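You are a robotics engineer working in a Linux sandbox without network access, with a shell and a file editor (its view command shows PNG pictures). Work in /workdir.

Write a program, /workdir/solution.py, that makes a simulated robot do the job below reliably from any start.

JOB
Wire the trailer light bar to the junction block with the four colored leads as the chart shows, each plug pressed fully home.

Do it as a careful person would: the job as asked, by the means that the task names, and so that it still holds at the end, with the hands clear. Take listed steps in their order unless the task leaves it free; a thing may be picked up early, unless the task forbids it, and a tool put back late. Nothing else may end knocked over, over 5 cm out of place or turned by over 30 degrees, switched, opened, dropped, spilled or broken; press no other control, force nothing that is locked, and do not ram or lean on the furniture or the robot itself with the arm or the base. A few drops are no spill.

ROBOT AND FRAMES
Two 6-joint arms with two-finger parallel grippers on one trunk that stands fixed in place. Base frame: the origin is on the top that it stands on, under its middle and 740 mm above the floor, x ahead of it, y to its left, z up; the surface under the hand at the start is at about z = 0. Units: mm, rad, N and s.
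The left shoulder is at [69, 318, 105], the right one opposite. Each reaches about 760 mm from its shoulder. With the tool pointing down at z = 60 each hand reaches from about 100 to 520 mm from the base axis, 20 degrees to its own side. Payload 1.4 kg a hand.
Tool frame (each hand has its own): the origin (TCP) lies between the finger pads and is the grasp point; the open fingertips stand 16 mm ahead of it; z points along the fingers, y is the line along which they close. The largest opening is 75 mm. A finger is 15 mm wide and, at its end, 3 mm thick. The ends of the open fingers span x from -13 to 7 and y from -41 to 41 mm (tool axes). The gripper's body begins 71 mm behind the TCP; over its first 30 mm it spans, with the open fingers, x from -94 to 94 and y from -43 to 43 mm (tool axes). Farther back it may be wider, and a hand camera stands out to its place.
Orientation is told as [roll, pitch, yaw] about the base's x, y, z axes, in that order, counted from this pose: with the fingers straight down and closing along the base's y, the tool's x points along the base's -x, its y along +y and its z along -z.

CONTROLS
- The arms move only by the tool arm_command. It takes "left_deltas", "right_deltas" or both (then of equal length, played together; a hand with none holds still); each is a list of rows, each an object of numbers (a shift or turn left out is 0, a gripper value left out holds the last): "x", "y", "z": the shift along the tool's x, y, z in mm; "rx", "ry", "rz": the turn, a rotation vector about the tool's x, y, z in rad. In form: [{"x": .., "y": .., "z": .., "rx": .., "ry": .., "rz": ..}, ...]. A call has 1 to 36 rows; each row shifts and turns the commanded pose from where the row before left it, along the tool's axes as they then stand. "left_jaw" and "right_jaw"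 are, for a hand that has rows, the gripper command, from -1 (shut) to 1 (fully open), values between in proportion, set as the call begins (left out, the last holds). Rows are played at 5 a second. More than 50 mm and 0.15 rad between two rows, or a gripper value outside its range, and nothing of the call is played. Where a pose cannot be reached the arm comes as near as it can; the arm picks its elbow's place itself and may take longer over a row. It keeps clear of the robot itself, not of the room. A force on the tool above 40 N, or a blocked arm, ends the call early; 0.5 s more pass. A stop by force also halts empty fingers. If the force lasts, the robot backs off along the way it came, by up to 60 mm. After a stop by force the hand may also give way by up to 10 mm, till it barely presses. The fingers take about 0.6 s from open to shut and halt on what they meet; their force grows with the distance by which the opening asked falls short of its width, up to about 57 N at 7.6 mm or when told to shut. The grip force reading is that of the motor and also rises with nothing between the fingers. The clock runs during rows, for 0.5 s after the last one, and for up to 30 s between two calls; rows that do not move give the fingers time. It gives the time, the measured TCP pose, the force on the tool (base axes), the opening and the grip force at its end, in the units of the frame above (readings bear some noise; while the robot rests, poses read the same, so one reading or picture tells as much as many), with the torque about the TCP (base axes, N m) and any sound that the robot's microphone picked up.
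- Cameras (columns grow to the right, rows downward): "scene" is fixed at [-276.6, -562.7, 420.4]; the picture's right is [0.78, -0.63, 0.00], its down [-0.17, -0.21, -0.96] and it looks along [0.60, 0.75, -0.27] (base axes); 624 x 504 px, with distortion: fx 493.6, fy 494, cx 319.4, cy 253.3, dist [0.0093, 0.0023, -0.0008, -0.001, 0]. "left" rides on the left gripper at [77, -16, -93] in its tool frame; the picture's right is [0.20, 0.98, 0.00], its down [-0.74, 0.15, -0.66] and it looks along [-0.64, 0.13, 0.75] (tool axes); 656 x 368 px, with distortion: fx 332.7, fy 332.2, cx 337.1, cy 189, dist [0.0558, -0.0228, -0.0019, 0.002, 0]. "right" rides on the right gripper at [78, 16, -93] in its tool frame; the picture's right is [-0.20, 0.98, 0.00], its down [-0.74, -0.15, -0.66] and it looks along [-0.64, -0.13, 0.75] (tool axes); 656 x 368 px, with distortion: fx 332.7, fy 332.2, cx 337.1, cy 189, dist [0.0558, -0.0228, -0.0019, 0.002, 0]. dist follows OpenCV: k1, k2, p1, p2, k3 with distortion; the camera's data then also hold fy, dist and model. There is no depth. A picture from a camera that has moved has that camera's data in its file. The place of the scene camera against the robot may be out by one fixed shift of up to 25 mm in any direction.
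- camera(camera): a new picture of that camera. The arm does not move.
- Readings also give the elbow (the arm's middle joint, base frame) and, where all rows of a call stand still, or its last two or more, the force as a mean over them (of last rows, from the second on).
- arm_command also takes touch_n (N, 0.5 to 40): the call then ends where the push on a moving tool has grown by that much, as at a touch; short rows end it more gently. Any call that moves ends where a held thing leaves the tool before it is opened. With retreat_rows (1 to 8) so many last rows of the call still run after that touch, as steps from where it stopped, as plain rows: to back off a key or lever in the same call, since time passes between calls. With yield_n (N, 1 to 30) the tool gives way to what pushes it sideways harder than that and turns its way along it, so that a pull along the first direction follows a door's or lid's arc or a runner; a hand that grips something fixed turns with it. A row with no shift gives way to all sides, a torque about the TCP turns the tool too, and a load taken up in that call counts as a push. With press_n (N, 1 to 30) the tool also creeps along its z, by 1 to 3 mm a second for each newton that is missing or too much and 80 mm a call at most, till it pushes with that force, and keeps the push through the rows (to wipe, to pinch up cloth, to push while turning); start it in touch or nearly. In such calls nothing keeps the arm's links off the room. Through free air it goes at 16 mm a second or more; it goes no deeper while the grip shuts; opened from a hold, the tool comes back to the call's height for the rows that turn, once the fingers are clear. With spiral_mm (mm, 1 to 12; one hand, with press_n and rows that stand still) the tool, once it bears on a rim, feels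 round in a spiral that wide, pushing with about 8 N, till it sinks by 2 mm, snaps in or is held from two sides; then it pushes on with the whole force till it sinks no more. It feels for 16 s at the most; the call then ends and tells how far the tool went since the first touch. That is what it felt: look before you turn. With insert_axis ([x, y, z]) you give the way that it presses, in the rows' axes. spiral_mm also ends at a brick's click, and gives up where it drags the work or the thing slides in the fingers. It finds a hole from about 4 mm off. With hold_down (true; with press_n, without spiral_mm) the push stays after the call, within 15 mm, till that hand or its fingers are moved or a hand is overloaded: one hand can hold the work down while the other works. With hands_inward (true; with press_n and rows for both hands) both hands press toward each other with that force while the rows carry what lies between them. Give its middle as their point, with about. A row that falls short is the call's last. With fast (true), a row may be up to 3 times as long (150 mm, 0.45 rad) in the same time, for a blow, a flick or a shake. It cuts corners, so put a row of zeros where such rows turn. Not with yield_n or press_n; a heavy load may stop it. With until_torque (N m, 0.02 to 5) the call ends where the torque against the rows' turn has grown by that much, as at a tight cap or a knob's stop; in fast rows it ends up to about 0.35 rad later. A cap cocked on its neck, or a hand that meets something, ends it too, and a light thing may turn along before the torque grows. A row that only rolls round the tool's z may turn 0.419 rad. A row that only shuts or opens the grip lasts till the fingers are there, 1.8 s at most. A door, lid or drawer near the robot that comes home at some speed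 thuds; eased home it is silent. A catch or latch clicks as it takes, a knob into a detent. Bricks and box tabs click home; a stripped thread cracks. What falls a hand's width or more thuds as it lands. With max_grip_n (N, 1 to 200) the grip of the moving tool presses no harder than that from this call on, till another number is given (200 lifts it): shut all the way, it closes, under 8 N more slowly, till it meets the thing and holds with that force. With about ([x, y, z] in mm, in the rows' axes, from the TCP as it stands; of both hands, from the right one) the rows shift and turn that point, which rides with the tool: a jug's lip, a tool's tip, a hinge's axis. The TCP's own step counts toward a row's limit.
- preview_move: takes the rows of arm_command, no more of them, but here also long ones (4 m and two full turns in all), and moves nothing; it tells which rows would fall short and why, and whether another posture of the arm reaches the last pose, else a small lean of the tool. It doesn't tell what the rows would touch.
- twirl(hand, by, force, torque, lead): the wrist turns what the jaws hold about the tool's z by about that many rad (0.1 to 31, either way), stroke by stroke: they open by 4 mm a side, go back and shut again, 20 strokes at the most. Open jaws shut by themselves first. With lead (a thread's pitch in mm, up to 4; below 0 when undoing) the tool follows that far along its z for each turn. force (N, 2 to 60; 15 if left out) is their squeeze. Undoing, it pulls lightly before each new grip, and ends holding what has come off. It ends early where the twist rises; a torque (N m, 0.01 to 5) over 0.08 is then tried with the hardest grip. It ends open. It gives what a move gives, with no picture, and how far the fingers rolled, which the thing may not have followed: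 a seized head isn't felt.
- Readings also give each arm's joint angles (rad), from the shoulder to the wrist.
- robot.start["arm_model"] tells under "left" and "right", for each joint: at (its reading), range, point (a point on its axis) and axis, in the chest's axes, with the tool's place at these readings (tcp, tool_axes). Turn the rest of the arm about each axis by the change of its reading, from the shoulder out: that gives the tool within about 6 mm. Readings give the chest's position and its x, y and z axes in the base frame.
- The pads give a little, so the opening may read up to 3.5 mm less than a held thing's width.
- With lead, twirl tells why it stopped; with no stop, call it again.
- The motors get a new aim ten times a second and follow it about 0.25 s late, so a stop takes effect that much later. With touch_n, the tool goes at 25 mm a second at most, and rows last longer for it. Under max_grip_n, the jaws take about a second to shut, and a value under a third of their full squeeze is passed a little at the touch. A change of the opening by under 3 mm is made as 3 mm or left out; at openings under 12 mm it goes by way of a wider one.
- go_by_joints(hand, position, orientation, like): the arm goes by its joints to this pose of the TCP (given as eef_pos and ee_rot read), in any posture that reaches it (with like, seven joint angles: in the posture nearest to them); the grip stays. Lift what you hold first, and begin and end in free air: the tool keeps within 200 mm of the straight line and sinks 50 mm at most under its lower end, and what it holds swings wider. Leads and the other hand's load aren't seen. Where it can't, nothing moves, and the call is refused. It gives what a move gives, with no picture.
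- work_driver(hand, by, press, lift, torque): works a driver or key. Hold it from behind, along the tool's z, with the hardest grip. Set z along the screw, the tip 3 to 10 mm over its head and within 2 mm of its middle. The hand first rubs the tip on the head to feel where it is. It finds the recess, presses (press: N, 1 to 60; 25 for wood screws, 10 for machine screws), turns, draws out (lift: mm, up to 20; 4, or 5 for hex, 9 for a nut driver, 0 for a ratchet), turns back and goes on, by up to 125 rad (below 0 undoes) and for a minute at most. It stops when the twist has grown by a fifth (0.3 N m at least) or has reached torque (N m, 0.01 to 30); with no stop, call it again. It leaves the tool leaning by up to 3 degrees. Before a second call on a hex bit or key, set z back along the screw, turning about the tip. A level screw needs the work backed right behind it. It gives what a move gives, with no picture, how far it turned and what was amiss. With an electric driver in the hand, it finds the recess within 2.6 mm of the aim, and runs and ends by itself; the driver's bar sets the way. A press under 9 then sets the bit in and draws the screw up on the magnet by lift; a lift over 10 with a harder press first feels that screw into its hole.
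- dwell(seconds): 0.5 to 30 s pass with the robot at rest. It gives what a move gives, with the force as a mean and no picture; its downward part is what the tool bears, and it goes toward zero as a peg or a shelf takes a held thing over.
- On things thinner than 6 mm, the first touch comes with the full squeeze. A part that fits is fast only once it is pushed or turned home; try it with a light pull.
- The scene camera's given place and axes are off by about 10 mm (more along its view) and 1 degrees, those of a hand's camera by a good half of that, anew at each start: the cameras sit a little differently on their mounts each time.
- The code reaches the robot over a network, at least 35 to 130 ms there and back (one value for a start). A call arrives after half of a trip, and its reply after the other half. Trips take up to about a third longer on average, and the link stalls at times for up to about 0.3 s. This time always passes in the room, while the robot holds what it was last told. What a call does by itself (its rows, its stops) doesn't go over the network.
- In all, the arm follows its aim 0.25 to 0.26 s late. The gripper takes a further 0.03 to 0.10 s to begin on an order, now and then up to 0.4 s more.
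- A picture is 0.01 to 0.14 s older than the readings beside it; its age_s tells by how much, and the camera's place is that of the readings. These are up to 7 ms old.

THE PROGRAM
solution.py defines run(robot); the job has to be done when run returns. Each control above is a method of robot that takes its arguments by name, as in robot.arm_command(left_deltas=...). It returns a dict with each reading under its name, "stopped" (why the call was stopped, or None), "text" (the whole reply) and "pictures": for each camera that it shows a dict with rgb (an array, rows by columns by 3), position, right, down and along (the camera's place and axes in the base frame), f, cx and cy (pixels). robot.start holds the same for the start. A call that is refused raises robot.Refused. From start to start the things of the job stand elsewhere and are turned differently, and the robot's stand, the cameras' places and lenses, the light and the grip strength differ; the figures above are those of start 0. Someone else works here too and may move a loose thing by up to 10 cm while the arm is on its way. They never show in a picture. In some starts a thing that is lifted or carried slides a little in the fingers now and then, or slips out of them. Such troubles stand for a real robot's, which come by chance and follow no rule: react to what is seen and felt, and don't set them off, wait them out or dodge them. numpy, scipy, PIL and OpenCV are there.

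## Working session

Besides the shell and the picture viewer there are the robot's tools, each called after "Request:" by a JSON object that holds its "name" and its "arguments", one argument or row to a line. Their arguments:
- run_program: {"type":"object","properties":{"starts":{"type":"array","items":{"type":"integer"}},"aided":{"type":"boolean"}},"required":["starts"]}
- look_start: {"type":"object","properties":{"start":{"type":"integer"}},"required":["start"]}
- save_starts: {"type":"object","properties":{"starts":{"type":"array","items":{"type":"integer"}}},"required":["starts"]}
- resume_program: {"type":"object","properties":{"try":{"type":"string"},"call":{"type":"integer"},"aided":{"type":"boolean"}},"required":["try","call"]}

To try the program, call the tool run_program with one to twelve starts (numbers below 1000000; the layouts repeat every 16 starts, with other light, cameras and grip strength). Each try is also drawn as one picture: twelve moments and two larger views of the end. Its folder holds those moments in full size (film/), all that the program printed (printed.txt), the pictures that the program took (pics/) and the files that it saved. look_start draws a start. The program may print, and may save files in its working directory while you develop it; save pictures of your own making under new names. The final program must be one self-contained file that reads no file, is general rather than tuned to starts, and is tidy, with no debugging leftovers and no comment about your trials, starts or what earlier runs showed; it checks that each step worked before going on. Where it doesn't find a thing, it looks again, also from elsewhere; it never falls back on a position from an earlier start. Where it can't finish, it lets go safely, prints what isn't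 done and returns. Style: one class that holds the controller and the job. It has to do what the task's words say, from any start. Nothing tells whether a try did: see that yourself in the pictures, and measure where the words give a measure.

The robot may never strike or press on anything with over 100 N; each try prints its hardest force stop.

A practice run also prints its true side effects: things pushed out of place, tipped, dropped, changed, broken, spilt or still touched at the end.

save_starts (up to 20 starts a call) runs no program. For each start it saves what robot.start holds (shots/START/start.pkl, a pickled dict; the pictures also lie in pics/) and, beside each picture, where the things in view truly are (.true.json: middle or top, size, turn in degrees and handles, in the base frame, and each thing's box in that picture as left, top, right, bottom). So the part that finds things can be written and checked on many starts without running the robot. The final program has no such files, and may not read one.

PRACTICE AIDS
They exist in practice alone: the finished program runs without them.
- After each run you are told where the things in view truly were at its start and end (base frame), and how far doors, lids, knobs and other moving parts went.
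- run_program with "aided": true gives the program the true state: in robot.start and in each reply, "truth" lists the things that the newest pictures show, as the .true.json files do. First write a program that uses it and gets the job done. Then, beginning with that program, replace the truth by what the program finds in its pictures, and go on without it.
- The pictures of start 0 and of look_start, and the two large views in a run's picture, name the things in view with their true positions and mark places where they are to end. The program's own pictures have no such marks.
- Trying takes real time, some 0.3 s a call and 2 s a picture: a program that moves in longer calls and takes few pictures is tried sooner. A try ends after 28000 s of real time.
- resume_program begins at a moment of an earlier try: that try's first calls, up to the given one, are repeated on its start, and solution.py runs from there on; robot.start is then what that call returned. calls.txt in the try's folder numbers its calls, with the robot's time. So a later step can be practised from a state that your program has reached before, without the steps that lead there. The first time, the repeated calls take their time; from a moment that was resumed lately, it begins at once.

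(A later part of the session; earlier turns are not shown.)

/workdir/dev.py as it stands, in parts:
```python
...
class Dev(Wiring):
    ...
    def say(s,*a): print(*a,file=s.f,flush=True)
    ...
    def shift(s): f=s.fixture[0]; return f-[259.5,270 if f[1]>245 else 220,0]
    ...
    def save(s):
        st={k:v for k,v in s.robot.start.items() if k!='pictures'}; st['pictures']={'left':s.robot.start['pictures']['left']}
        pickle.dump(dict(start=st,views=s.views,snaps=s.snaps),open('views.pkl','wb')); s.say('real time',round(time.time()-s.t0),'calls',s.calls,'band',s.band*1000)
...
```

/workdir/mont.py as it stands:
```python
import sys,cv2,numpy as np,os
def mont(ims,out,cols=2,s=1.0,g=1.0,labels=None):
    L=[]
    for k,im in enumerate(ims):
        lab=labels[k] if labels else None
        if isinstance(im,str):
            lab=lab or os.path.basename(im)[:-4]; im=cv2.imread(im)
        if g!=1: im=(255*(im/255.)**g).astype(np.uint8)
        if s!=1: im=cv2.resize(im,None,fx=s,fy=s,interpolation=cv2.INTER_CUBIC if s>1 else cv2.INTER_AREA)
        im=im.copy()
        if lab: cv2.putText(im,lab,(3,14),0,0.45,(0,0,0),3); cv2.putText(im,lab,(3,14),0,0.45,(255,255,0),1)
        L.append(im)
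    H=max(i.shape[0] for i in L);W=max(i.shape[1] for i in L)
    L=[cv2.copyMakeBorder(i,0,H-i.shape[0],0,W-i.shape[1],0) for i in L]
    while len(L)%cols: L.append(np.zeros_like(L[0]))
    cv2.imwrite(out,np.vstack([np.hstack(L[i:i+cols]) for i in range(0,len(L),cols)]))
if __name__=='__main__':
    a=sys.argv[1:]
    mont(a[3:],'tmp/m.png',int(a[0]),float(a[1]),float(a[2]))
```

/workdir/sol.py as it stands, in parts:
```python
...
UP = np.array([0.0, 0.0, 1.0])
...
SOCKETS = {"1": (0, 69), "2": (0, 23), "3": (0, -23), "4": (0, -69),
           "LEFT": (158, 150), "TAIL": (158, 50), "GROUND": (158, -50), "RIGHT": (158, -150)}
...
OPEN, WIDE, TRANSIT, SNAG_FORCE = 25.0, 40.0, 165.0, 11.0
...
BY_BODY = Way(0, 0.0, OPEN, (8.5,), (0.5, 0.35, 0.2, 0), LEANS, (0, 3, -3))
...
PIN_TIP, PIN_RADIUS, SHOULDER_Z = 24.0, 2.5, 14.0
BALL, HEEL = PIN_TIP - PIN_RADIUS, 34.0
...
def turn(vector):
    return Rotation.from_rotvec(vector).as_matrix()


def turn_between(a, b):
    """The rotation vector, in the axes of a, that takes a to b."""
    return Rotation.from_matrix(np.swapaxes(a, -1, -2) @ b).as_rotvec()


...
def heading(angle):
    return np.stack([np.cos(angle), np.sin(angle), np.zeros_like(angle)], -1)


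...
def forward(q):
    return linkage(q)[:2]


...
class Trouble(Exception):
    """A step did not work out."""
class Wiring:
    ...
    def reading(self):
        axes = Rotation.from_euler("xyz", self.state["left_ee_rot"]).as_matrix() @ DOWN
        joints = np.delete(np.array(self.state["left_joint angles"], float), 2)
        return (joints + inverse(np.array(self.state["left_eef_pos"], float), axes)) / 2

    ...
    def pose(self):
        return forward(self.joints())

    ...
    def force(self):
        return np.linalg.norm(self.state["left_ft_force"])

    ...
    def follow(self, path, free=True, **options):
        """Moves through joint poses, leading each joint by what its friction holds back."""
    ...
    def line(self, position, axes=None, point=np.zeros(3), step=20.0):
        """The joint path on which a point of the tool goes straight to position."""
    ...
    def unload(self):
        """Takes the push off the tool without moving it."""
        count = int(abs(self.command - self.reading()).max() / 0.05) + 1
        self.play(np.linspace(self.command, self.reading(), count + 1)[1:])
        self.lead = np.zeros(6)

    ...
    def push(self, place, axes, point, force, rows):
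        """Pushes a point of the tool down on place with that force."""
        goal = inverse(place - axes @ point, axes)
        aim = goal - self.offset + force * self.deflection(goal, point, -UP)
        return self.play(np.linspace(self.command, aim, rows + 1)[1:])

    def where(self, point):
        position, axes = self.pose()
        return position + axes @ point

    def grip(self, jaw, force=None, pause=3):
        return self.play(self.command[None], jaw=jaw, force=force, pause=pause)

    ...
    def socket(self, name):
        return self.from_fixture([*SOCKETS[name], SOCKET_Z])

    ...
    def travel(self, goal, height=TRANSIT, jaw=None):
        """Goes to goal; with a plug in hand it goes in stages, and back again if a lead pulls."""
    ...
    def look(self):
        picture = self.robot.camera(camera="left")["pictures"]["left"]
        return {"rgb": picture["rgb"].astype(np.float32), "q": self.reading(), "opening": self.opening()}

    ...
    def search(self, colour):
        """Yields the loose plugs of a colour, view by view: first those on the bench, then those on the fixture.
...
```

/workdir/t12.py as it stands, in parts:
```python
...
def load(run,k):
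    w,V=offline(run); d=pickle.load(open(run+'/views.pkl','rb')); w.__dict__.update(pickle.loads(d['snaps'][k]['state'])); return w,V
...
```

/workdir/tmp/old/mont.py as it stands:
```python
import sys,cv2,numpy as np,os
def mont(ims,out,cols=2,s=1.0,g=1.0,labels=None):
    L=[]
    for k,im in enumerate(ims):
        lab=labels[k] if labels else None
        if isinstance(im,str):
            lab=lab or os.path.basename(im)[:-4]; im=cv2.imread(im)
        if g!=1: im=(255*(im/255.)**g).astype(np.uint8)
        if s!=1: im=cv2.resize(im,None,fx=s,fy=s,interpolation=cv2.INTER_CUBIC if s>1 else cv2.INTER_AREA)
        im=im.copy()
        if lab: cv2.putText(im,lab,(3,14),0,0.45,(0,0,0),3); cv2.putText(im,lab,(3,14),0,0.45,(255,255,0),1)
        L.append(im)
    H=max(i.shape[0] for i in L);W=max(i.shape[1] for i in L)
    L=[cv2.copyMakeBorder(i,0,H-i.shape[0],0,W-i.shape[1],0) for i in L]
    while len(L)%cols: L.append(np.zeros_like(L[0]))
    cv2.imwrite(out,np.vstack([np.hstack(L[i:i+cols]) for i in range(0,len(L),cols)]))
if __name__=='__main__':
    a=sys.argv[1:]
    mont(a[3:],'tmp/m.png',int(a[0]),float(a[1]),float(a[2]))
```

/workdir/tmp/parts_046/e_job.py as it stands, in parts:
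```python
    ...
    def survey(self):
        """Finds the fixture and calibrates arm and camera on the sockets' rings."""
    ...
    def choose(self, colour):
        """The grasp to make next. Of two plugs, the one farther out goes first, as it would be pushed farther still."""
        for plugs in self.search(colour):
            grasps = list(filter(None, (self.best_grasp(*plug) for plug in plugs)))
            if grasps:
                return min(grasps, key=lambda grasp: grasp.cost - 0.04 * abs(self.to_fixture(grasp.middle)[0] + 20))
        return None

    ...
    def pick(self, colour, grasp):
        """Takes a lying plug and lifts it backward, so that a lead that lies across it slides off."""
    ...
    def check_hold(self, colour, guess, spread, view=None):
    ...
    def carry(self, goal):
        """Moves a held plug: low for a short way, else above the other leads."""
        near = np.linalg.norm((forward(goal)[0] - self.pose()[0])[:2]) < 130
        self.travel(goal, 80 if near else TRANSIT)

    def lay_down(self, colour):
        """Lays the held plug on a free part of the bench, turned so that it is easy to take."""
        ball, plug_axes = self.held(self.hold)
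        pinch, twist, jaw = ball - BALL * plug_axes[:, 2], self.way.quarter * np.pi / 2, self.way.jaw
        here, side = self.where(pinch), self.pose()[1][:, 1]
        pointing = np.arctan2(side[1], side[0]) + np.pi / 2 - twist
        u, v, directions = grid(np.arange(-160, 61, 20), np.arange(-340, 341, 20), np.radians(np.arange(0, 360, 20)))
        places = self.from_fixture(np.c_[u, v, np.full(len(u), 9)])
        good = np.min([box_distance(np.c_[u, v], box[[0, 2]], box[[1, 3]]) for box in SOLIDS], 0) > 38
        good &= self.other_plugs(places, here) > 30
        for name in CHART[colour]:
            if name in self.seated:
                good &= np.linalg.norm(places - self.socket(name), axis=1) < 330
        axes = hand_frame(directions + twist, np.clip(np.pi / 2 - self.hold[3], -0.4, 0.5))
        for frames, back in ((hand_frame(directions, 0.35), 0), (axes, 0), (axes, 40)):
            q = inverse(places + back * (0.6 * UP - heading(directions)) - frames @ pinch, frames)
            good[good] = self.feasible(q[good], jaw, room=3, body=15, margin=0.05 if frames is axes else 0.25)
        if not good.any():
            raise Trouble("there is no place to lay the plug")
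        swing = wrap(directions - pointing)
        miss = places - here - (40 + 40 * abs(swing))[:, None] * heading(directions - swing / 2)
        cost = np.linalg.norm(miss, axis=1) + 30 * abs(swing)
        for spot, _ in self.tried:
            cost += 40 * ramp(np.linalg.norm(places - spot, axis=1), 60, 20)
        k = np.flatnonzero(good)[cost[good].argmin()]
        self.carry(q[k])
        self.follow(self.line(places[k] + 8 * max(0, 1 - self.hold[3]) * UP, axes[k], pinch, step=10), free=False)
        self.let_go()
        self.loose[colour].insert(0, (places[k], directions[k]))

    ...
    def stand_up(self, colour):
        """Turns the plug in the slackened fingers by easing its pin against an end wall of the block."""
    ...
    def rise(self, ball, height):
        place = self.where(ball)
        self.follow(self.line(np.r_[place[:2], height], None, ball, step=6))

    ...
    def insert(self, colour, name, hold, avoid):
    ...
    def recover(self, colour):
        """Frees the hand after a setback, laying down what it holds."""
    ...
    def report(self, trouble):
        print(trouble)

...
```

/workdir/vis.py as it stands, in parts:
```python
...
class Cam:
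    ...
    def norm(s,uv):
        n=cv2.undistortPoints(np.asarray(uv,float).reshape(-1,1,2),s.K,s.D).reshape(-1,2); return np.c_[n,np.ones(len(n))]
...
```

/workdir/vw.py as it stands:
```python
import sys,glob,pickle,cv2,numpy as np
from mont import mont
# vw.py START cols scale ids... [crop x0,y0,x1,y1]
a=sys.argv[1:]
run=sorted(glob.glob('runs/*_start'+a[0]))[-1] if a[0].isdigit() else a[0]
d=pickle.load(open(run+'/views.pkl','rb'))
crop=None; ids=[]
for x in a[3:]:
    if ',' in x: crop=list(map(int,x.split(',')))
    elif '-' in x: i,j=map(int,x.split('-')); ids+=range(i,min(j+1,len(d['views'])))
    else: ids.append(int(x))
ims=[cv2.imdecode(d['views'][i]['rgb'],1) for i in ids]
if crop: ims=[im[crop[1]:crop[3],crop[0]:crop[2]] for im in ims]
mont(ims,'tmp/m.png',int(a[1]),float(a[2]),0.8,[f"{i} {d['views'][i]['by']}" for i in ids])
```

View /workdir/tmp/m.png

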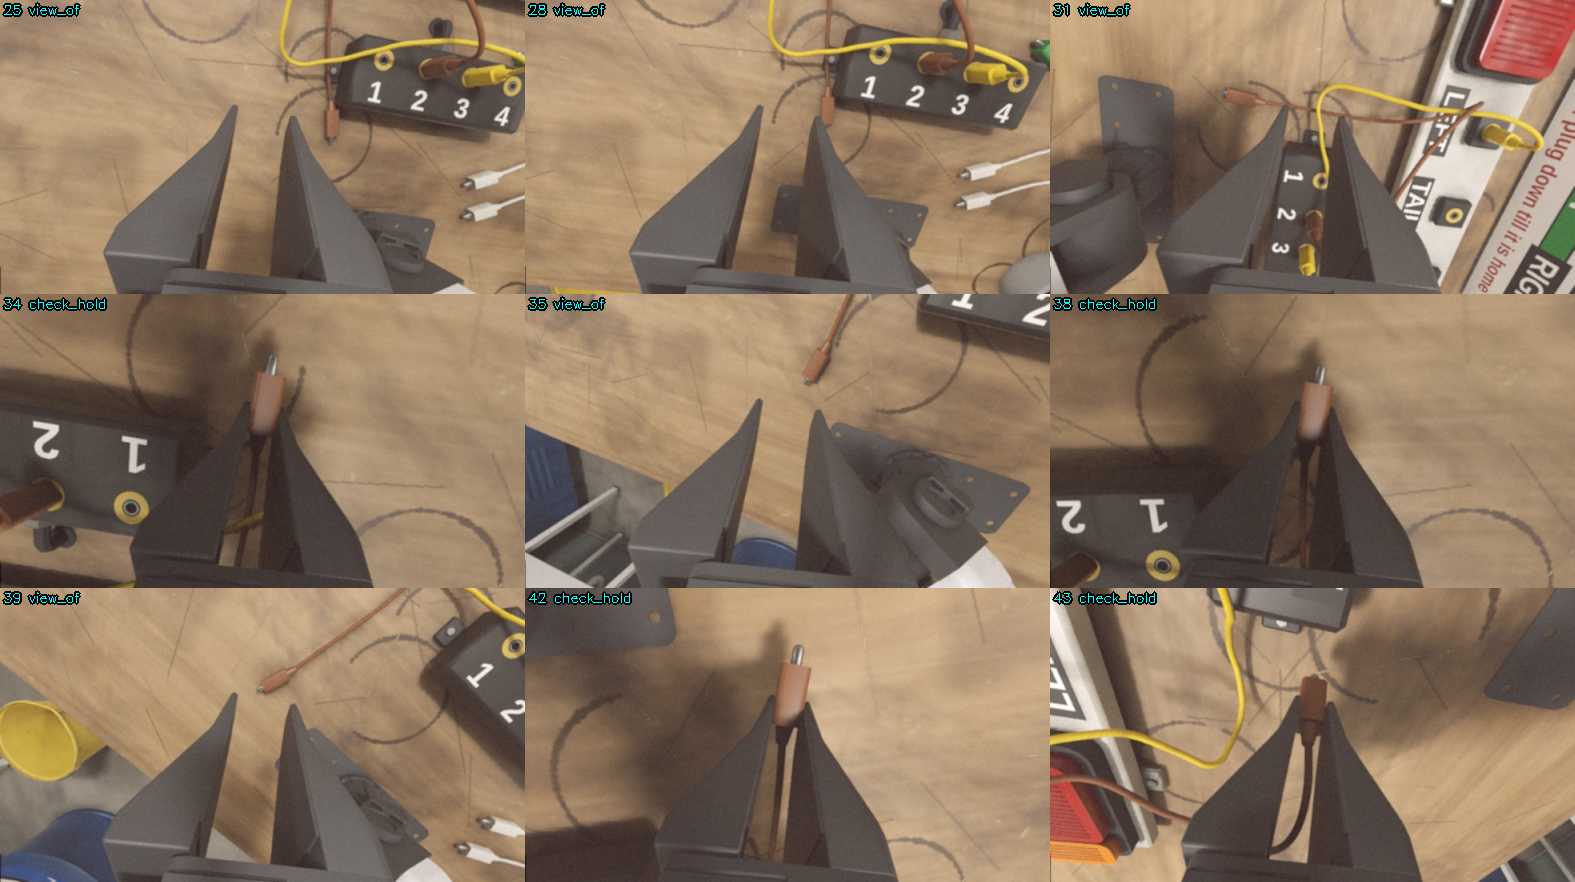

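```bash
cd /workdir && for r in runs/039_start* runs/046_start*; do awk -v r=$r '/travel<|pick<pick|rise</{match($0,/F \[[^]]*\]/); f=substr($0,RSTART+3,RLENGTH-4); split(f,a,","); n=sqrt(a[1]^2+a[2]^2+a[3]^2); if(n>7.5 && $3!="rise<insert") {sub(/lag \[[^]]*\]/,""); print substr(r,6), last, substr($0,5,120)}} /^SNAP.*connect/{last=$6 $7 $8}' $r/log.txt; done | grep -v "pick<pick" | head -40; python sm.py runs/046_start38 | sed -n 2,6p;  python vw.py runs/046_start38 3 0.8 13 16 19 28 31 34 35 38 39
```

```text
039_start18 ['brown','TAIL']  4 travel<carry t 306.5 p [260.7 379.9  76.5]  F [12.6, -4.8, -4.6] o 13.3 13.9 
039_start18 ['brown','TAIL']  4 travel<carry t 312.8 p [208.  376.9  48.3]  F [12.5, -5.4, 4.1] o 13.3 13.5 
039_start20 ['white','1']  17 travel<approach t 818.1 p [193.5 164.1  55.3]  F [-0.7, -5.8, 11.1] o 25.0 0.0 
046_start40 ['brown','TAIL']  4 travel<carry t 319.8 p [267.3 379.5  74.5]  F [16.3, -7.6, -6.9] o 13.4 10.0 
046_start40 ['brown','TAIL']  5 travel<carry t 377.5 p [263.  384.6  74.4]  F [13.5, -4.8, -7.1] o 13.4 12.4 
#0 yellow LEFT: v7 pick(48,195 264d a61) piv OK
#3 yellow 3: v13 pick(34,120 242d a79) [stop:left] !slipped out
#4 yellow 3: v16 pick(60,132 255d a61) piv OK
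#7 brown 2: v22 pick(-88,202 277d a61) piv OK
#10 brown TAIL: v28 pick(-52,104 191d a90) q1 laid[-100 140 9] 180
```

View /workdir/tmp/m.png

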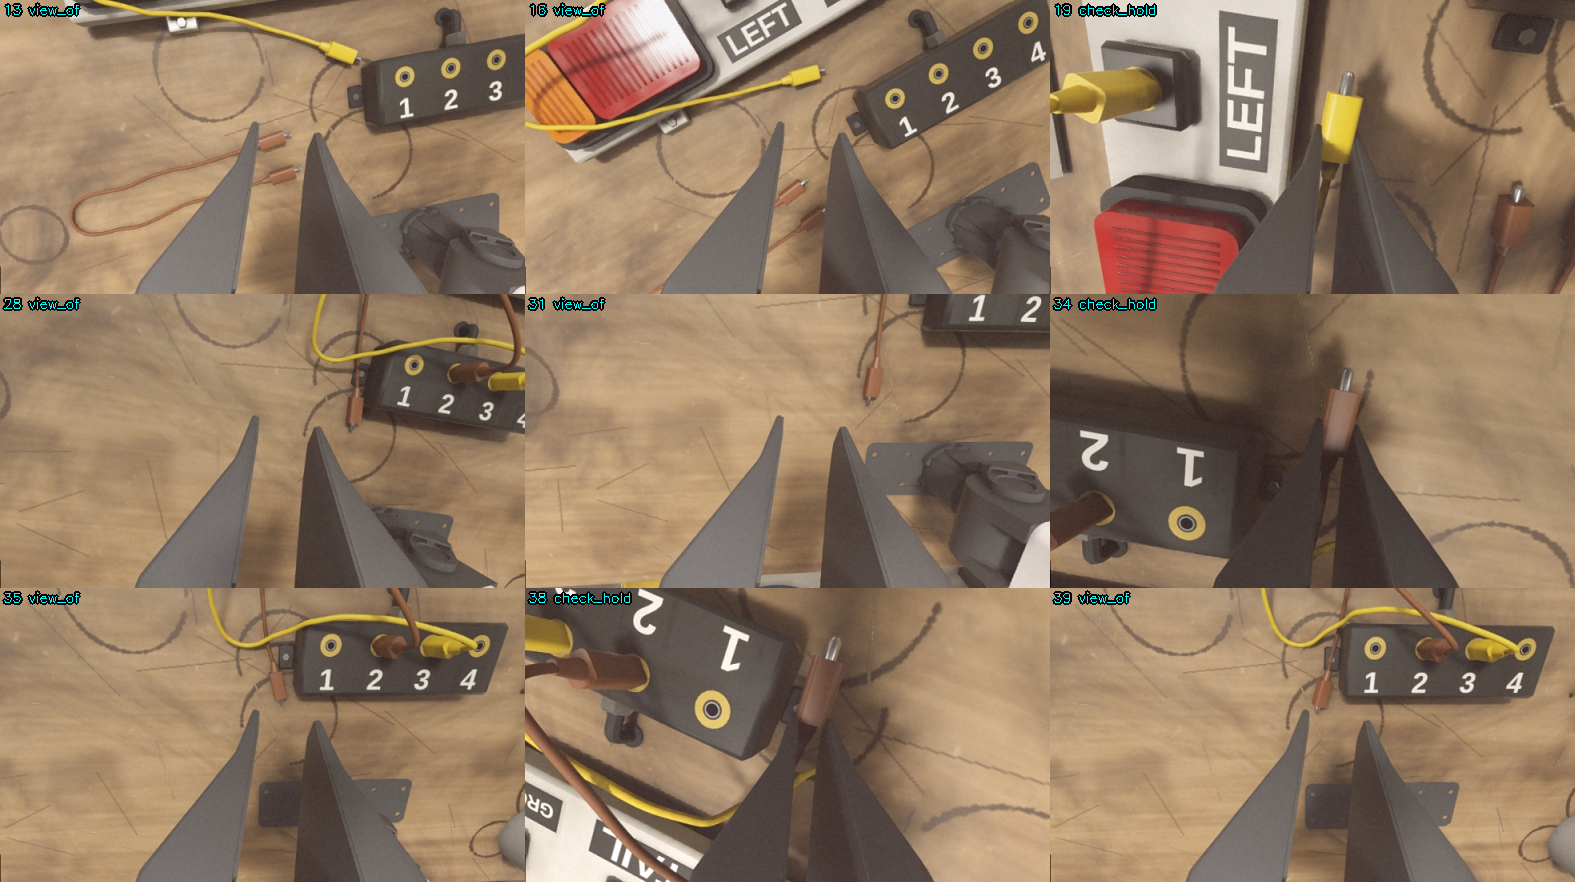

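```bash
cd /workdir && cat > t26.py <<'E'
import sys,glob,pickle,re,numpy as np
from sol import SOCKETS
rows=[]
for run in sys.argv[1:]:
    d=pickle.load(open(run+'/views.pkl','rb')); V=d['views']; H={}
    for i,v in enumerate(V):
        if v['fixture'] is None: continue
        y0=270 if v['fixture'][0][1]>245 else 220
        for t in v['truth']:
            if 'plug' in t['name']:
                c=np.array(t['centre'])-[258,y0,0]
                for k in v['seated']:
                    if np.hypot(*(c[:2]-SOCKETS[k]))<5 and 45<c[2]<66: H.setdefault(k,f"{c[2]:.0f}/{t.get('tilt')}")
    for seg in open(run+'/log.txt').read().split('INSERT ')[1:]:
        name=seg.split()[1]; seg=re.split('\nDONE|\nFAILED',seg)[0]
        P=re.findall(r'PROBE h (\S+) off (\S+) (\S+) F (\S+)',seg); L=[l for l in seg.split('\n') if '<press' in l]
        sn=[i for i,l in enumerate(L) if 'snap' in l]; hold=re.search(r'HOLD \d+ \[(.*?)\] (\S+) .*? tilt (\d+) truth \[.*?\] (\d+)',seg)
        rows.append((float(P[-1][0]) if P else 0,run[-11:],name,len(P),P[-1] if P else '',sn,H.get(name),re.search(r'depth (\S+)',seg)[1] if 'depth' in seg else '',hold and (hold[2],hold[4])))
for r in sorted(rows,key=lambda r:-r[0]): print(*r[1:])
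E
python t26.py runs/046_start*
```

```text
046_start41 LEFT 2 ('-2.0', '1.3', '0.4', '4.7') [0] 54/0 -10.5 ('17', '1')
046_start45 GROUND 2 ('-2.0', '0.8', '1.1', '5.9') [1] 54/0 -18.9 ('18', '1')
046_start41 RIGHT 2 ('-2.1', '1.6', '-0.1', '5.2') [1] 54/0 -14.8 ('22', '1')
046_start46 GROUND 2 ('-2.1', '-0.1', '1.3', '5.8') [1] 54/0 -10.1 ('18', '0')
046_start40 TAIL 2 ('-2.2', '-1.1', '0.5', '2.7') [1] 56/5 -13.5 ('16', '0')
046_start42 TAIL 2 ('-2.2', '0.6', '0.3', '5.1') [0] 54/0 -17.4 ('17', '1')
046_start46 RIGHT 6 ('-2.2', '-0.8', '-1.2', '3.7') [0] 54/0 -11.4 ('15', '2')
046_start39 LEFT 2 ('-2.4', '-0.5', '0.5', '7.0') [1] 54/0 -18.8 ('19', '1')
046_start43 LEFT 2 ('-2.4', '0.7', '0.0', '4.6') [1] 54/1 -10.7 ('15', '2')
046_start46 TAIL 2 ('-2.4', '-0.1', '-0.4', '5.0') [1] 54/0 -15.2 ('19', '1')
046_start38 TAIL 2 ('-2.6', '1.1', '0.6', '5.1') [0] 54/0 -9.8 ('18', '1')
046_start43 TAIL 3 ('-2.6', '-0.2', '-0.4', '5.7') [0] 54/0 -10.7 ('5', '2')
046_start46 1 2 ('-2.6', '0.2', '0.6', '6.2') [0] 54/0 -9.9 ('30', '0')
046_start45 LEFT 3 ('-2.7', '-0.9', '0.8', '6.1') [1] 54/1 -25.8 ('7', '1')
046_start40 RIGHT 4 ('-2.8', '0.2', '0.2', '6.6') [0] 55/2 -10.0 ('21', '0')
046_start42 LEFT 2 ('-2.8', '1.6', '0.1', '4.9') [0] 55/2 -10.8 ('19', '0')
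046_start40 3 2 ('-2.9', '0.3', '0.2', '8.1') [1] 54/0 -10.2 ('17', '1')
046_start42 GROUND 2 ('-2.9', '0.3', '1.2', '7.2') [0] 54/0 -9.9 ('16', '1')
046_start45 1 2 ('-2.9', '0.5', '0.9', '3.8') [0] 54/0 -10.5 ('35', '4')
046_start39 4 2 ('-3.0', '-1.4', '0.2', '8.3') [1] 55/3 -9.7 ('15', '1')
046_start41 4 3 ('-3.0', '-0.0', '-0.3', '8.3') [0] 54/0 -11.6 ('9', '1')
046_start46 3 2 ('-3.0', '-0.1', '-0.2', '8.5') [1] 54/0 -11.3 ('15', '0')
046_start47 2 2 ('-3.0', '-0.1', '-0.3', '6.8') [1] 54/0 -10.7 ('15', '0')
046_start38 GROUND 2 ('-3.1', '-0.4', '-0.2', '6.6') [1] 54/0 -22.3 ('33', '5')
046_start39 TAIL 2 ('-3.1', '0.4', '0.1', '6.9') [0] 54/0 -9.6 ('16', '2')
046_start39 RIGHT 2 ('-3.1', '0.4', '-0.2', '5.6') [0] 54/2 -10.3 ('12', '1')
046_start39 GROUND 3 ('-3.1', '-0.7', '-0.4', '6.9') [1] 54/0 -17.4 ('17', '1')
046_start41 3 2 ('-3.1', '0.7', '-1.1', '7.8') [0] 54/1 -12.3 ('22', '0')
046_start42 3 2 ('-3.1', '-0.2', '0.5', '7.4') [0] 54/1 -10.1 ('2', '1')
046_start42 RIGHT 2 ('-3.1', '-0.6', '0.6', '3.7') [0] 54/0 -11.4 ('21', '1')
046_start43 3 2 ('-3.1', '0.2', '-0.0', '7.6') [0] 54/1 -9.8 ('14', '1')
046_start47 GROUND 2 ('-3.1', '-0.1', '1.0', '4.9') [0] 54/0 -10.6 ('15', '1')
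046_start38 1 2 ('-3.2', '-1.3', '-1.2', '7.9') [7] 54/1 -18.3 ('22', '8')
046_start40 4 2 ('-3.2', '0.8', '0.3', '9.3') [0] 55/2 -9.7 ('15', '0')
046_start40 1 2 ('-3.2', '-0.7', '-0.9', '5.2') [0] 54/0 -10.5 ('30', '0')
046_start42 2 2 ('-3.2', '1.0', '0.7', '7.2') [0] 54/0 -10.9 ('16', '0')
046_start43 GROUND 2 ('-3.2', '0.2', '0.3', '6.8') [0] 54/1 -10.2 ('16', '1')
046_start47 TAIL 2 ('-3.2', '0.7', '-0.1', '4.9') [0] 54/0 -10.3 ('11', '0')
046_start47 4 2 ('-3.2', '-0.9', '0.8', '6.8') [0] 54/0 -11.0 ('10', '1')
046_start38 RIGHT 2 ('-3.3', '-0.3', '-0.5', '6.5') [0] 54/1 -28.8 ('16', '2')
046_start39 3 2 ('-3.3', '-0.0', '0.4', '8.5') [0] 54/0 -12.9 ('21', '1')
046_start39 1 2 ('-3.3', '-0.1', '0.3', '7.6') [0] 54/0 -10.5 ('24', '3')
046_start42 1 2 ('-3.3', '-0.4', '0.6', '6.9') [0] 54/0 -10.6 ('24', '1')
046_start43 2 2 ('-3.3', '1.1', '0.0', '9.3') [0] 54/0 -9.4 ('14', '1')
046_start41 2 2 ('-3.4', '-1.2', '1.2', '5.0') [0] 54/0 -10.5 ('20', '1')
046_start41 GROUND 2 ('-3.4', '-0.2', '-0.9', '5.8') [1] 54/0 -12.7 ('12', '1')
046_start43 1 2 ('-3.4', '-0.9', '0.6', '7.9') [1] 54/0 -11.0 ('23', '2')
046_start45 3 2 ('-3.4', '-0.2', '0.2', '7.6') [0] 54/1 -10.0 ('7', '1')
046_start46 2 2 ('-3.4', '-0.6', '0.6', '7.4') [0] 55/2 -9.7 ('16', '0')
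046_start47 LEFT 2 ('-3.4', '1.4', '-0.4', '5.1') [0] 54/0 -10.3 ('15', '2')
046_start38 3 2 ('-3.5', '0.3', '-0.5', '7.0') [0] 54/0 -10.9 ('15', '1')
046_start43 4 2 ('-3.5', '-0.3', '0.2', '7.2') [0] 54/1 -9.7 ('8', '0')
046_start47 RIGHT 2 ('-3.5', '-0.5', '0.9', '5.1') [0] 54/0 -10.7 ('16', '2')
046_start38 LEFT 2 ('-3.6', '0.3', '0.5', '4.3') [0] 54/0 -12.2 ('23', '1')
046_start40 GROUND 2 ('-3.6', '-2.1', '0.7', '5.6') [0] 54/0 -10.4 ('19', '0')
046_start41 TAIL 2 ('-3.6', '-0.1', '0.1', '4.7') [0] 54/0 -10.2 ('22', '1')
046_start45 4 2 ('-3.6', '-0.2', '0.7', '7.8') [0] 54/0 -12.1 ('7', '0')
046_start42 4 2 ('-3.7', '0.9', '-0.7', '5.7') [0] 54/0 -10.0 ('13', '1')
046_start46 LEFT 2 ('-3.7', '0.1', '-0.5', '6.1') [0] 54/1 -9.9 ('16', '0')
046_start47 3 3 ('-3.7', '-0.3', '-0.3', '5.2') [0] 55/1 -10.1 ('19', '0')
046_start39 2 2 ('-3.9', '-0.0', '0.5', '4.7') [0] 54/0 -10.2 ('15', '1')
046_start45 TAIL 2 ('-3.9', '-0.5', '1.4', '4.6') [2] 55/4 -22.5 ('24', '0')
046_start40 2 2 ('-4.0', '0.3', '0.1', '5.7') [0] 54/0 -11.0 ('18', '0')
046_start45 2 2 ('-4.0', '0.9', '1.2', '6.1') [0] 54/0 -11.2 ('10', '1')
046_start46 4 2 ('-4.0', '0.8', '-0.1', '7.2') [0] 54/1 -10.1 ('17', '1')
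046_start38 2 2 ('-4.1', '0.5', '-0.1', '3.9') [0] 54/0 -10.9 ('22', '3')
046_start40 LEFT 2 ('-4.1', '1.0', '-0.6', '5.2') [0] 54/1 -10.0 ('23', '1')
046_start47 1 3 ('-4.1', '0.4', '0.2', '6.1') [0] 54/0 -10.2 ('17', '1')
046_start38 4 2 ('-4.2', '0.8', '0.6', '5.9') [0] 54/1 -19.3 ('30', '4')
046_start43 RIGHT 2 ('-4.3', '0.2', '-0.2', '5.3') [0] 54/0 -11.4 ('18', '1')
046_start45 RIGHT 2 ('-4.6', '0.3', '0.5', '5.6') [0] 54/0 -23.8 ('11', '1')
```

```bash
cd /workdir && grep -A6 "DONE brown TAIL" runs/046_start40/log.txt | cut -c1-200; python vw.py runs/046_start40 3 0.9 44 45 51 67 68 69
```

```text
DONE brown TAIL az 235 t 458.9
SNAP 22 call 254 connect ['green', 'RIGHT']
   . 9 travel<view_of t 461.4 p [339.9 169.3 178.8] lag [  8. -11.  12.  -7. -12.   7.] F [3.2, 0.8, 1.7] o 25.3 0.0 
  LOOK 45 view_of
PICK green [  71. -139.    7.] 64 cost 0.0 angle 61 lean 0
   . 23 travel<approach t 472.8 p [331.  117.8  72.8] lag [  2.  18.   8. -11.   7.  -7.] F [0.2, -0.2, 0.7] o 25.3 0.1 
  LOOK 46 approach
```

View /workdir/tmp/m.png

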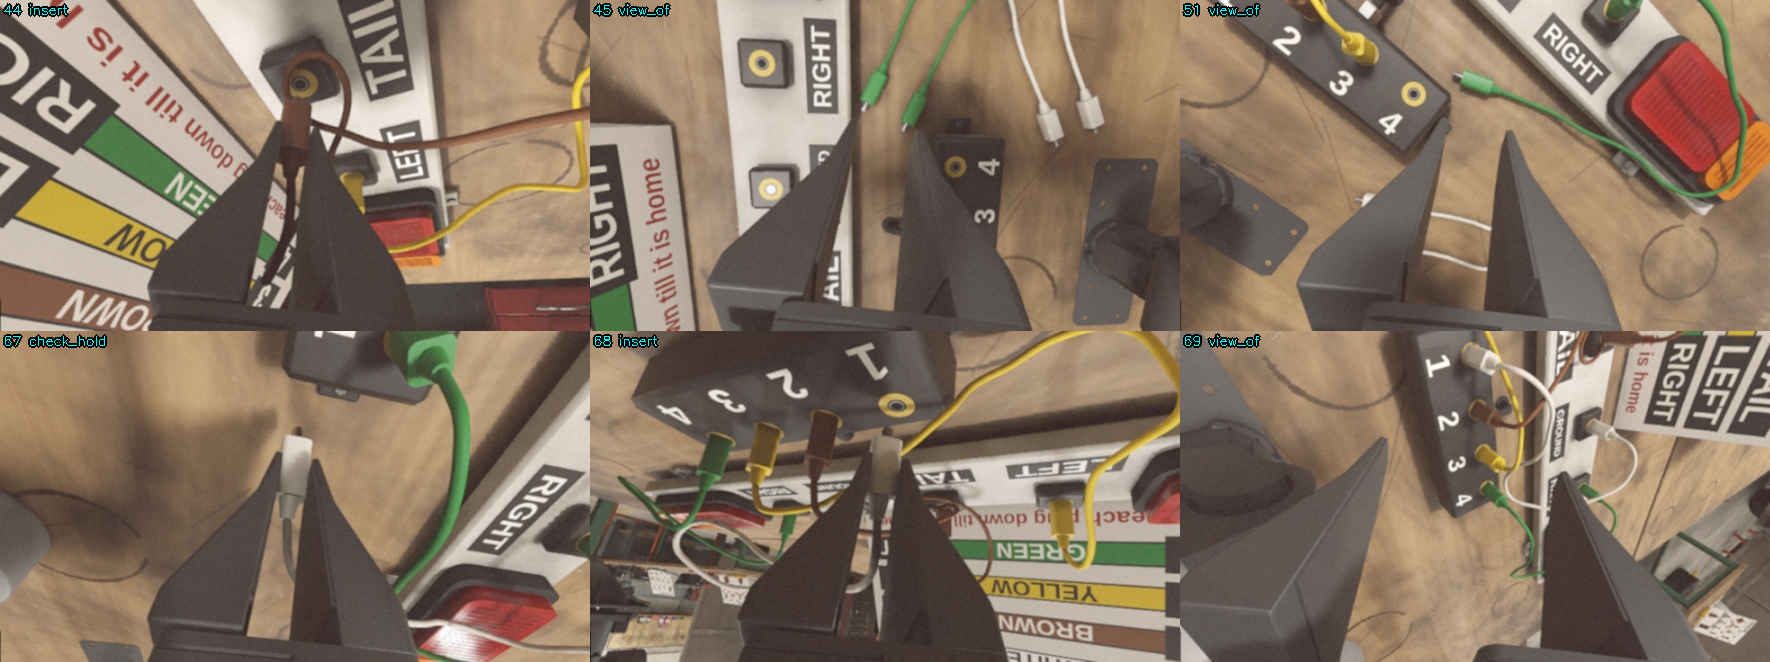

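```bash
cd /workdir && python - <<'E'
p='parts/e_job.py'; s=open(p).read()
old=s[s.index('        """Moves a held plug: low for a short way'):s.index('    def lay_down')]
new='''        """Moves a held plug: low for a short way with little turning, else above the other leads."""
        (position, axes), (end, end_axes) = self.pose(), forward(goal)
        near = np.linalg.norm((end - position)[:2]) < 130 and np.linalg.norm(turn_between(axes, end_axes)) < 0.9
        self.travel(goal, 80 if near else TRANSIT)

'''
s=s.replace(old,new); open(p,'w').write(s)
E
sh build.sh; cat > x9.py <<'E'
import sol
from dev import *
class Z(Dev):
    variant='A'; err=np.zeros(3)
    def snap(s,*a): pass
    def tell(s,hole):
        s.look(); s.views.pop(); T=sorted([t for t in s.truth if 'plug' in t['name']],key=lambda t:np.linalg.norm(np.array(t['centre'])+s.shift()-hole-[0,0,14]))
        s.rec.append(f"{T[0]['centre'][2]:.0f}/{T[0]['tilt']}" if T else '?')
    def plan_insertion(s,name,hold,avoid):
        s.axes=super().plan_insertion(name,hold,avoid)@turn(s.err); return s.axes
    def press(s,axes,ball,hole):
        V=s.variant; s.rec=[]; s.tell(hole); s.ball=ball
        bottom = s.bottom = np.r_[s.where(ball)[:2], hole[2] - (BALL - SHOULDER_Z)]
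        s.heard = ""
        going = s.push(bottom, axes, ball, 21, rows=8); n=0
        for force, rock in ((28, 0), (34, 0), (34, 0.05), (39, 0.07)) if V in 'AB' else ((28,0),(34, 0), (34, 0.05), (39, 0.07)):
            snapped = "snap" in s.heard; n+=1
            for twist in [*rock * heading(np.arange(4 if rock else 0) * np.pi / 2), np.zeros(3)]:
                going = going and s.push(bottom, axes @ turn(twist), ball, force, rows=3)
            if snapped and (V in 'AB' or force>30): break
        s.tell(hole); z0=s.where(ball)[2]; g=0
        if going and "snap" in s.heard:
            if V in 'AB': s.grip(0, force=0.75 * force, pause=3)
            else:
                for g in (28,24,21,18,15):
                    s.grip(0, force=g, pause=3)
                    if s.where(ball)[2]<z0-3: break
                if V=='F':
                    for twist in [*0.04 * heading(np.arange(4) * np.pi / 2), np.zeros(3)]: s.push(bottom, axes @ turn(twist), ball, force-3, rows=2)
        slid=z0-s.where(ball)[2]; s.tell(hole); F=s.force()
        if V=='A': s.unload()
        else: s.push(np.r_[bottom[:2],s.where(ball)[2]+0.15*F],axes,ball,0,rows=4); s.lead=np.zeros(6)
        s.tell(hole); s.info=f"n{n} g{g} slid {slid:.1f} F {F:.0f} rest {s.state['left_ft_force']} {'snap' in s.heard} {going}"
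        return "snap" in s.heard
def bench(robot):
    w=Z(robot); rng=np.random.default_rng(int(abs(robot.start['left_ft_force'][0]*1000+robot.start['right_ft_force'][1]*77777+robot.start['left_eef_pos'][0]*100)))
    try:
        w.survey(); up=False
        for i in range(28):
            try:
                if not up:
                    w.tried=[]; g=w.choose('yellow')
                    if g is None: break
                    w.pick('yellow',g)
                    if w.way!=BY_BODY: w.lay_down('yellow'); continue
                    w.check_hold('yellow', w.hold + [0, 0, 1, 0], [3.5, 0.5, 1.5, 0.07])
                    if not any(w.stand_up('yellow') for _ in range(2)): raise Trouble('no stand')
                    up=True
                name=['1','2','3','4','LEFT','TAIL','GROUND','LEFT','TAIL'][rng.integers(9)]; w.variant='ABEF'[i%4]; w.err=np.r_[rng.normal(size=2)*[0.04,0.06],0]
                w.rec=[]; w.info=''
                if not w.insert('yellow',name,w.hold,[]): w.say('ROW',w.variant,name,np.degrees(w.err[:2]).round(1),'FAIL',w.rec,w.info); continue
                hole=w.socket(name); w.tell(hole); w.say('ROW',w.variant,name,np.degrees(w.err[:2]).round(1),' '.join(w.rec),w.info); del w.seated[name]
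                ball=np.array([2.5,0,44.]); axes=w.axes@turn(-w.err); ang=np.arcsin(-axes[2,0]); place=np.r_[w.bottom[:2]+(w.axes@(ball-w.ball))[:2]*0,w.bottom[2]]
                w.follow(w.line(place+25*UP,axes,ball,step=8)); w.follow(w.line(place,axes,ball,step=6)); w.grip(0,force=200,pause=4)
                w.push(place,axes,ball,-27,rows=10); w.unload(); w.rise(ball,hole[2]+45); w.hold=np.r_[ball,abs(ang)]; w.way=BY_BODY
                w.check_hold('yellow',w.hold,[2.5,0.5,2.5,0.08])
                if not 0.05<w.hold[3]<0.6: raise Trouble('angle')
            except Trouble as t:
                w.report(t); w.recover('yellow'); up=False
    except Exception: w.say(traceback.format_exc())
    w.views=w.views[:1]; w.save()
E
cat > solution.py <<'E'
import sys; sys.path.insert(0,'/workdir')
from x9 import *
def run(robot): bench(robot)
E
```

```text
(no output)
```

Request:
{"name": "run_program", "arguments": {
  "starts": [32,33,34,35,36,37],
  "aided": true
}}

```text
start 32: the program ran to its end; ended at 1374 s after 1052 calls; force stops 0; side effects: bar lead yellow b is still touched; bar lead yellow is still touched; picture: runs/049_start32/film.png
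truly, at the start (base frame, mm): white lamp lead middle [232.0, 11.0, 3.0]; white bullet plug middle [145.0, 112.0, 7.0], turned -167.0 degrees; white bullet plug middle [181.0, 134.0, 7.0], turned 55.0 degrees; brown lamp lead middle [98.0, 521.0, 3.0]; brown bullet plug middle [123.0, 390.0, 7.0], turned 171.0 degrees; brown bullet plug middle [162.0, 405.0, 7.0], turned 62.0 degrees; yellow lamp lead middle [272.0, 593.0, 3.0]; yellow bullet plug middle [257.0, 461.0, 7.0], turned 129.0 degrees; yellow bullet plug middle [298.0, 463.0, 7.0], turned 156.0 degrees; green lamp lead middle [304.0, 3.0, 6.0]
truly, at the end (base frame, mm): white lamp lead middle [232.0, 11.0, 3.0]; white bullet plug middle [145.0, 112.0, 7.0], turned -170.0 degrees; white bullet plug middle [181.0, 134.0, 7.0], turned 100.0 degrees; brown lamp lead middle [98.0, 521.0, 3.0]; brown bullet plug middle [123.0, 390.0, 7.0], turned 171.0 degrees; brown bullet plug middle [162.0, 405.0, 7.0], turned 62.0 degrees; yellow lamp lead middle [298.0, 264.0, 58.0]; yellow bullet plug middle [278.0, 414.0, 7.0], turned 81.0 degrees; yellow bullet plug middle [281.0, 292.0, 104.0], turned -75.0 degrees; green lamp lead middle [303.0, 3.0, 6.0]; green bullet plug middle [253.0, 125.0, 8.0], turned 13.0 degrees; green bullet plug middle [297.0, 135.0, 7.0], turned -168.0 degrees; light bar chart middle [587.0, 366.0, 133.0], turned -90.0 degrees

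start 33: the program ran to its end; ended at 1134 s after 839 calls; force stops 0; side effects: bar lead yellow a is still touched; bar lead yellow is still touched; picture: runs/049_start33/film.png
truly, at the start (base frame, mm): white lamp lead middle [191.0, -41.0, 4.0]; white bullet plug middle [145.0, 84.0, 7.0], turned 14.0 degrees; white bullet plug middle [187.0, 91.0, 7.0], turned 18.0 degrees; brown lamp lead middle [132.0, 559.0, 3.0]; brown bullet plug middle [186.0, 438.0, 7.0], turned -176.0 degrees; brown bullet plug middle [221.0, 461.0, 7.0], turned 75.0 degrees; yellow lamp lead middle [287.0, 560.0, 3.0]; yellow bullet plug middle [264.0, 429.0, 7.0], turned 126.0 degrees; yellow bullet plug middle [306.0, 429.0, 7.0], turned 152.0 degrees; green lamp lead middle [258.0, -29.0, 3.0]; green bullet plug middle [270.0, 103.0, 7.0], turned 140.0 degrees; green bullet plug middle [311.0, 92.0, 7.0], turned -7.0 degrees
truly, at the end (base frame, mm): white lamp lead middle [191.0, -41.0, 4.0]; white bullet plug middle [145.0, 84.0, 7.0], turned 14.0 degrees; white bullet plug middle [187.0, 91.0, 7.0], turned 18.0 degrees; brown lamp lead middle [132.0, 559.0, 3.0]; brown bullet plug middle [186.0, 437.0, 7.0], turned -110.0 degrees; brown bullet plug middle [221.0, 461.0, 7.0], turned 128.0 degrees; yellow lamp lead middle [414.0, 447.0, 64.0]; yellow bullet plug middle [447.0, 432.0, 109.0], turned -103.0 degrees; yellow bullet plug middle [329.0, 444.0, 9.0], turned -180.0 degrees; green lamp lead middle [258.0, -29.0, 3.0]; green bullet plug middle [270.0, 103.0, 7.0], turned 140.0 degrees; green bullet plug middle [311.0, 92.0, 7.0], turned -7.0 degrees; light bar chart middle [596.0, 253.0, 133.0], turned -91.0 degrees; cylinder head leaflet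 middle [841.0, 270.0, 133.0], turned 90.0 degrees

start 34: the program ran to its end; ended at 1194 s after 1016 calls; force stops 4, the hardest at 42 N; side effects: bar lead yellow a is still touched; bar lead yellow is still touched; picture: runs/049_start34/film.png
truly, at the start (base frame, mm): white lamp lead middle [119.0, -33.0, 3.0]; white bullet plug middle [174.0, 88.0, 7.0], turned 128.0 degrees; white bullet plug middle [209.0, 65.0, 7.0], turned -3.0 degrees; brown lamp lead middle [144.0, 520.0, 3.0]; yellow lamp lead middle [307.0, 572.0, 3.0]; yellow bullet plug middle [275.0, 446.0, 7.0], turned 90.0 degrees; yellow bullet plug middle [316.0, 438.0, 7.0], turned 94.0 degrees; green lamp lead middle [305.0, -40.0, 3.0]; green bullet plug middle [261.0, 85.0, 7.0], turned 172.0 degrees; green bullet plug middle [302.0, 93.0, 7.0], turned 42.0 degrees
truly, at the end (base frame, mm): white lamp lead middle [119.0, -33.0, 3.0]; white bullet plug middle [174.0, 88.0, 7.0], turned 128.0 degrees; white bullet plug middle [209.0, 65.0, 7.0], turned -3.0 degrees; brown lamp lead middle [144.0, 520.0, 3.0]; yellow lamp lead middle [474.0, 408.0, 77.0]; yellow bullet plug middle [455.0, 440.0, 105.0], turned 69.0 degrees; yellow bullet plug middle [389.0, 439.0, 35.0], turned 132.0 degrees; green lamp lead middle [305.0, -40.0, 3.0]; green bullet plug middle [261.0, 85.0, 7.0], turned 172.0 degrees; green bullet plug middle [302.0, 93.0, 7.0], turned 42.0 degrees; light bar chart middle [577.0, 272.0, 133.0], turned -91.0 degrees; cylinder head leaflet middle [841.0, 270.0, 133.0], turned 90.0 degrees

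start 35: the program ran to its end; ended at 1337 s after 1054 calls; force stops 0; side effects: bar lead yellow a is still touched; bar lead yellow is still touched; picture: runs/049_start35/film.png
truly, at the start (base frame, mm): white lamp lead middle [221.0, -33.0, 3.0]; white bullet plug middle [147.0, 77.0, 7.0], turned 98.0 degrees; white bullet plug middle [184.0, 94.0, 7.0], turned -19.0 degrees; brown lamp lead middle [198.0, 581.0, 3.0]; brown bullet plug middle [125.0, 471.0, 7.0], turned 127.0 degrees; brown bullet plug middle [163.0, 453.0, 7.0], turned 18.0 degrees; yellow lamp lead middle [300.0, 572.0, 3.0]; yellow bullet plug middle [263.0, 445.0, 7.0], turned 120.0 degrees; yellow bullet plug middle [305.0, 439.0, 7.0], turned 146.0 degrees; green lamp lead middle [306.0, -49.0, 15.0]; green bullet plug middle [286.0, 78.0, 7.0], turned -170.0 degrees; green bullet plug middle [314.0, 82.0, 7.0], turned 178.0 degrees; light bar chart middle [583.0, 305.0, 133.0], turned -96.0 degrees
truly, at the end (base frame, mm): white lamp lead middle [221.0, -33.0, 3.0]; white bullet plug middle [147.0, 77.0, 7.0], turned 98.0 degrees; white bullet plug middle [184.0, 94.0, 7.0], turned -19.0 degrees; brown lamp lead middle [198.0, 582.0, 3.0]; brown bullet plug middle [125.0, 471.0, 7.0], turned 98.0 degrees; brown bullet plug middle [163.0, 453.0, 7.0], turned 144.0 degrees; yellow lamp lead middle [357.0, 486.0, 71.0]; yellow bullet plug middle [437.0, 427.0, 108.0], turned 71.0 degrees; yellow bullet plug middle [220.0, 384.0, 10.0], turned -78.0 degrees; green lamp lead middle [306.0, -49.0, 15.0]; green bullet plug middle [286.0, 78.0, 7.0], turned -170.0 degrees; green bullet plug middle [314.0, 82.0, 7.0], turned 178.0 degrees; light bar chart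 middle [583.0, 305.0, 133.0], turned -96.0 degrees

start 36: the program ran to its end; ended at 1114 s after 915 calls; force stops 0; side effects: bar lead yellow a is still touched; picture: runs/049_start36/film.png
truly, at the start (base frame, mm): white lamp lead middle [166.0, 38.0, 3.0]; white bullet plug middle [141.0, 168.0, 7.0], turned 164.0 degrees; white bullet plug middle [183.0, 169.0, 7.0], turned 33.0 degrees; brown lamp lead middle [249.0, 545.0, 3.0]; brown bullet plug middle [173.0, 441.0, 7.0], turned 173.0 degrees; brown bullet plug middle [207.0, 416.0, 7.0], turned 135.0 degrees; yellow lamp lead middle [309.0, 556.0, 4.0]; yellow bullet plug middle [292.0, 423.0, 7.0], turned -1.0 degrees; yellow bullet plug middle [335.0, 427.0, 7.0], turned 5.0 degrees; green lamp lead middle [313.0, -14.0, 3.0]; green bullet plug middle [290.0, 113.0, 7.0], turned 121.0 degrees; green bullet plug middle [332.0, 119.0, 7.0], turned 70.0 degrees
truly, at the end (base frame, mm): white lamp lead middle [166.0, 38.0, 3.0]; white bullet plug middle [141.0, 168.0, 7.0], turned 164.0 degrees; white bullet plug middle [183.0, 169.0, 7.0], turned 33.0 degrees; brown lamp lead middle [248.0, 546.0, 3.0]; brown bullet plug middle [173.0, 441.0, 7.0], turned 162.0 degrees; brown bullet plug middle [207.0, 416.0, 7.0], turned 142.0 degrees; yellow lamp lead middle [304.0, 289.0, 58.0]; yellow bullet plug middle [276.0, 240.0, 106.0], turned -139.0 degrees; yellow bullet plug middle [240.0, 432.0, 7.0], turned -179.0 degrees; green lamp lead middle [313.0, -14.0, 3.0]; green bullet plug middle [290.0, 113.0, 7.0], turned 121.0 degrees; green bullet plug middle [332.0, 119.0, 7.0], turned 70.0 degrees; light bar chart middle [573.0, 323.0, 133.0], turned -92.0 degrees

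start 37: the program ran to its end; ended at 816 s after 520 calls; force stops 0; side effects: none; picture: runs/049_start37/film.png
truly, at the start (base frame, mm): white lamp lead middle [120.0, 7.0, 3.0]; white bullet plug middle [157.0, 134.0, 7.0], turned 24.0 degrees; brown lamp lead middle [96.0, 572.0, 3.0]; brown bullet plug middle [99.0, 439.0, 7.0], turned 161.0 degrees; brown bullet plug middle [141.0, 447.0, 7.0], turned 53.0 degrees; yellow lamp lead middle [300.0, 553.0, 3.0]; yellow bullet plug middle [276.0, 423.0, 7.0], turned 125.0 degrees; yellow bullet plug middle [318.0, 422.0, 7.0], turned 152.0 degrees; green lamp lead middle [265.0, -27.0, 3.0]; green bullet plug middle [284.0, 104.0, 7.0], turned 144.0 degrees; green bullet plug middle [324.0, 91.0, 7.0], turned 13.0 degrees; light bar chart middle [583.0, 257.0, 133.0], turned -94.0 degrees
truly, at the end (base frame, mm): white lamp lead middle [120.0, 7.0, 3.0]; white bullet plug middle [116.0, 139.0, 7.0], turned 154.0 degrees; white bullet plug middle [157.0, 134.0, 7.0], turned 24.0 degrees; brown lamp lead middle [96.0, 572.0, 3.0]; brown bullet plug middle [99.0, 439.0, 7.0], turned 161.0 degrees; brown bullet plug middle [141.0, 447.0, 7.0], turned 103.0 degrees; yellow lamp lead middle [417.0, 374.0, 38.0]; yellow bullet plug middle [298.0, 288.0, 7.0], turned -178.0 degrees; yellow bullet plug middle [471.0, 432.0, 8.0], turned 8.0 degrees; green lamp lead middle [265.0, -27.0, 3.0]; green bullet plug middle [284.0, 104.0, 7.0], turned 170.0 degrees; green bullet plug middle [324.0, 91.0, 7.0], turned 13.0 degrees; light bar chart middle [583.0, 257.0, 133.0], turned -94.0 degrees
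```

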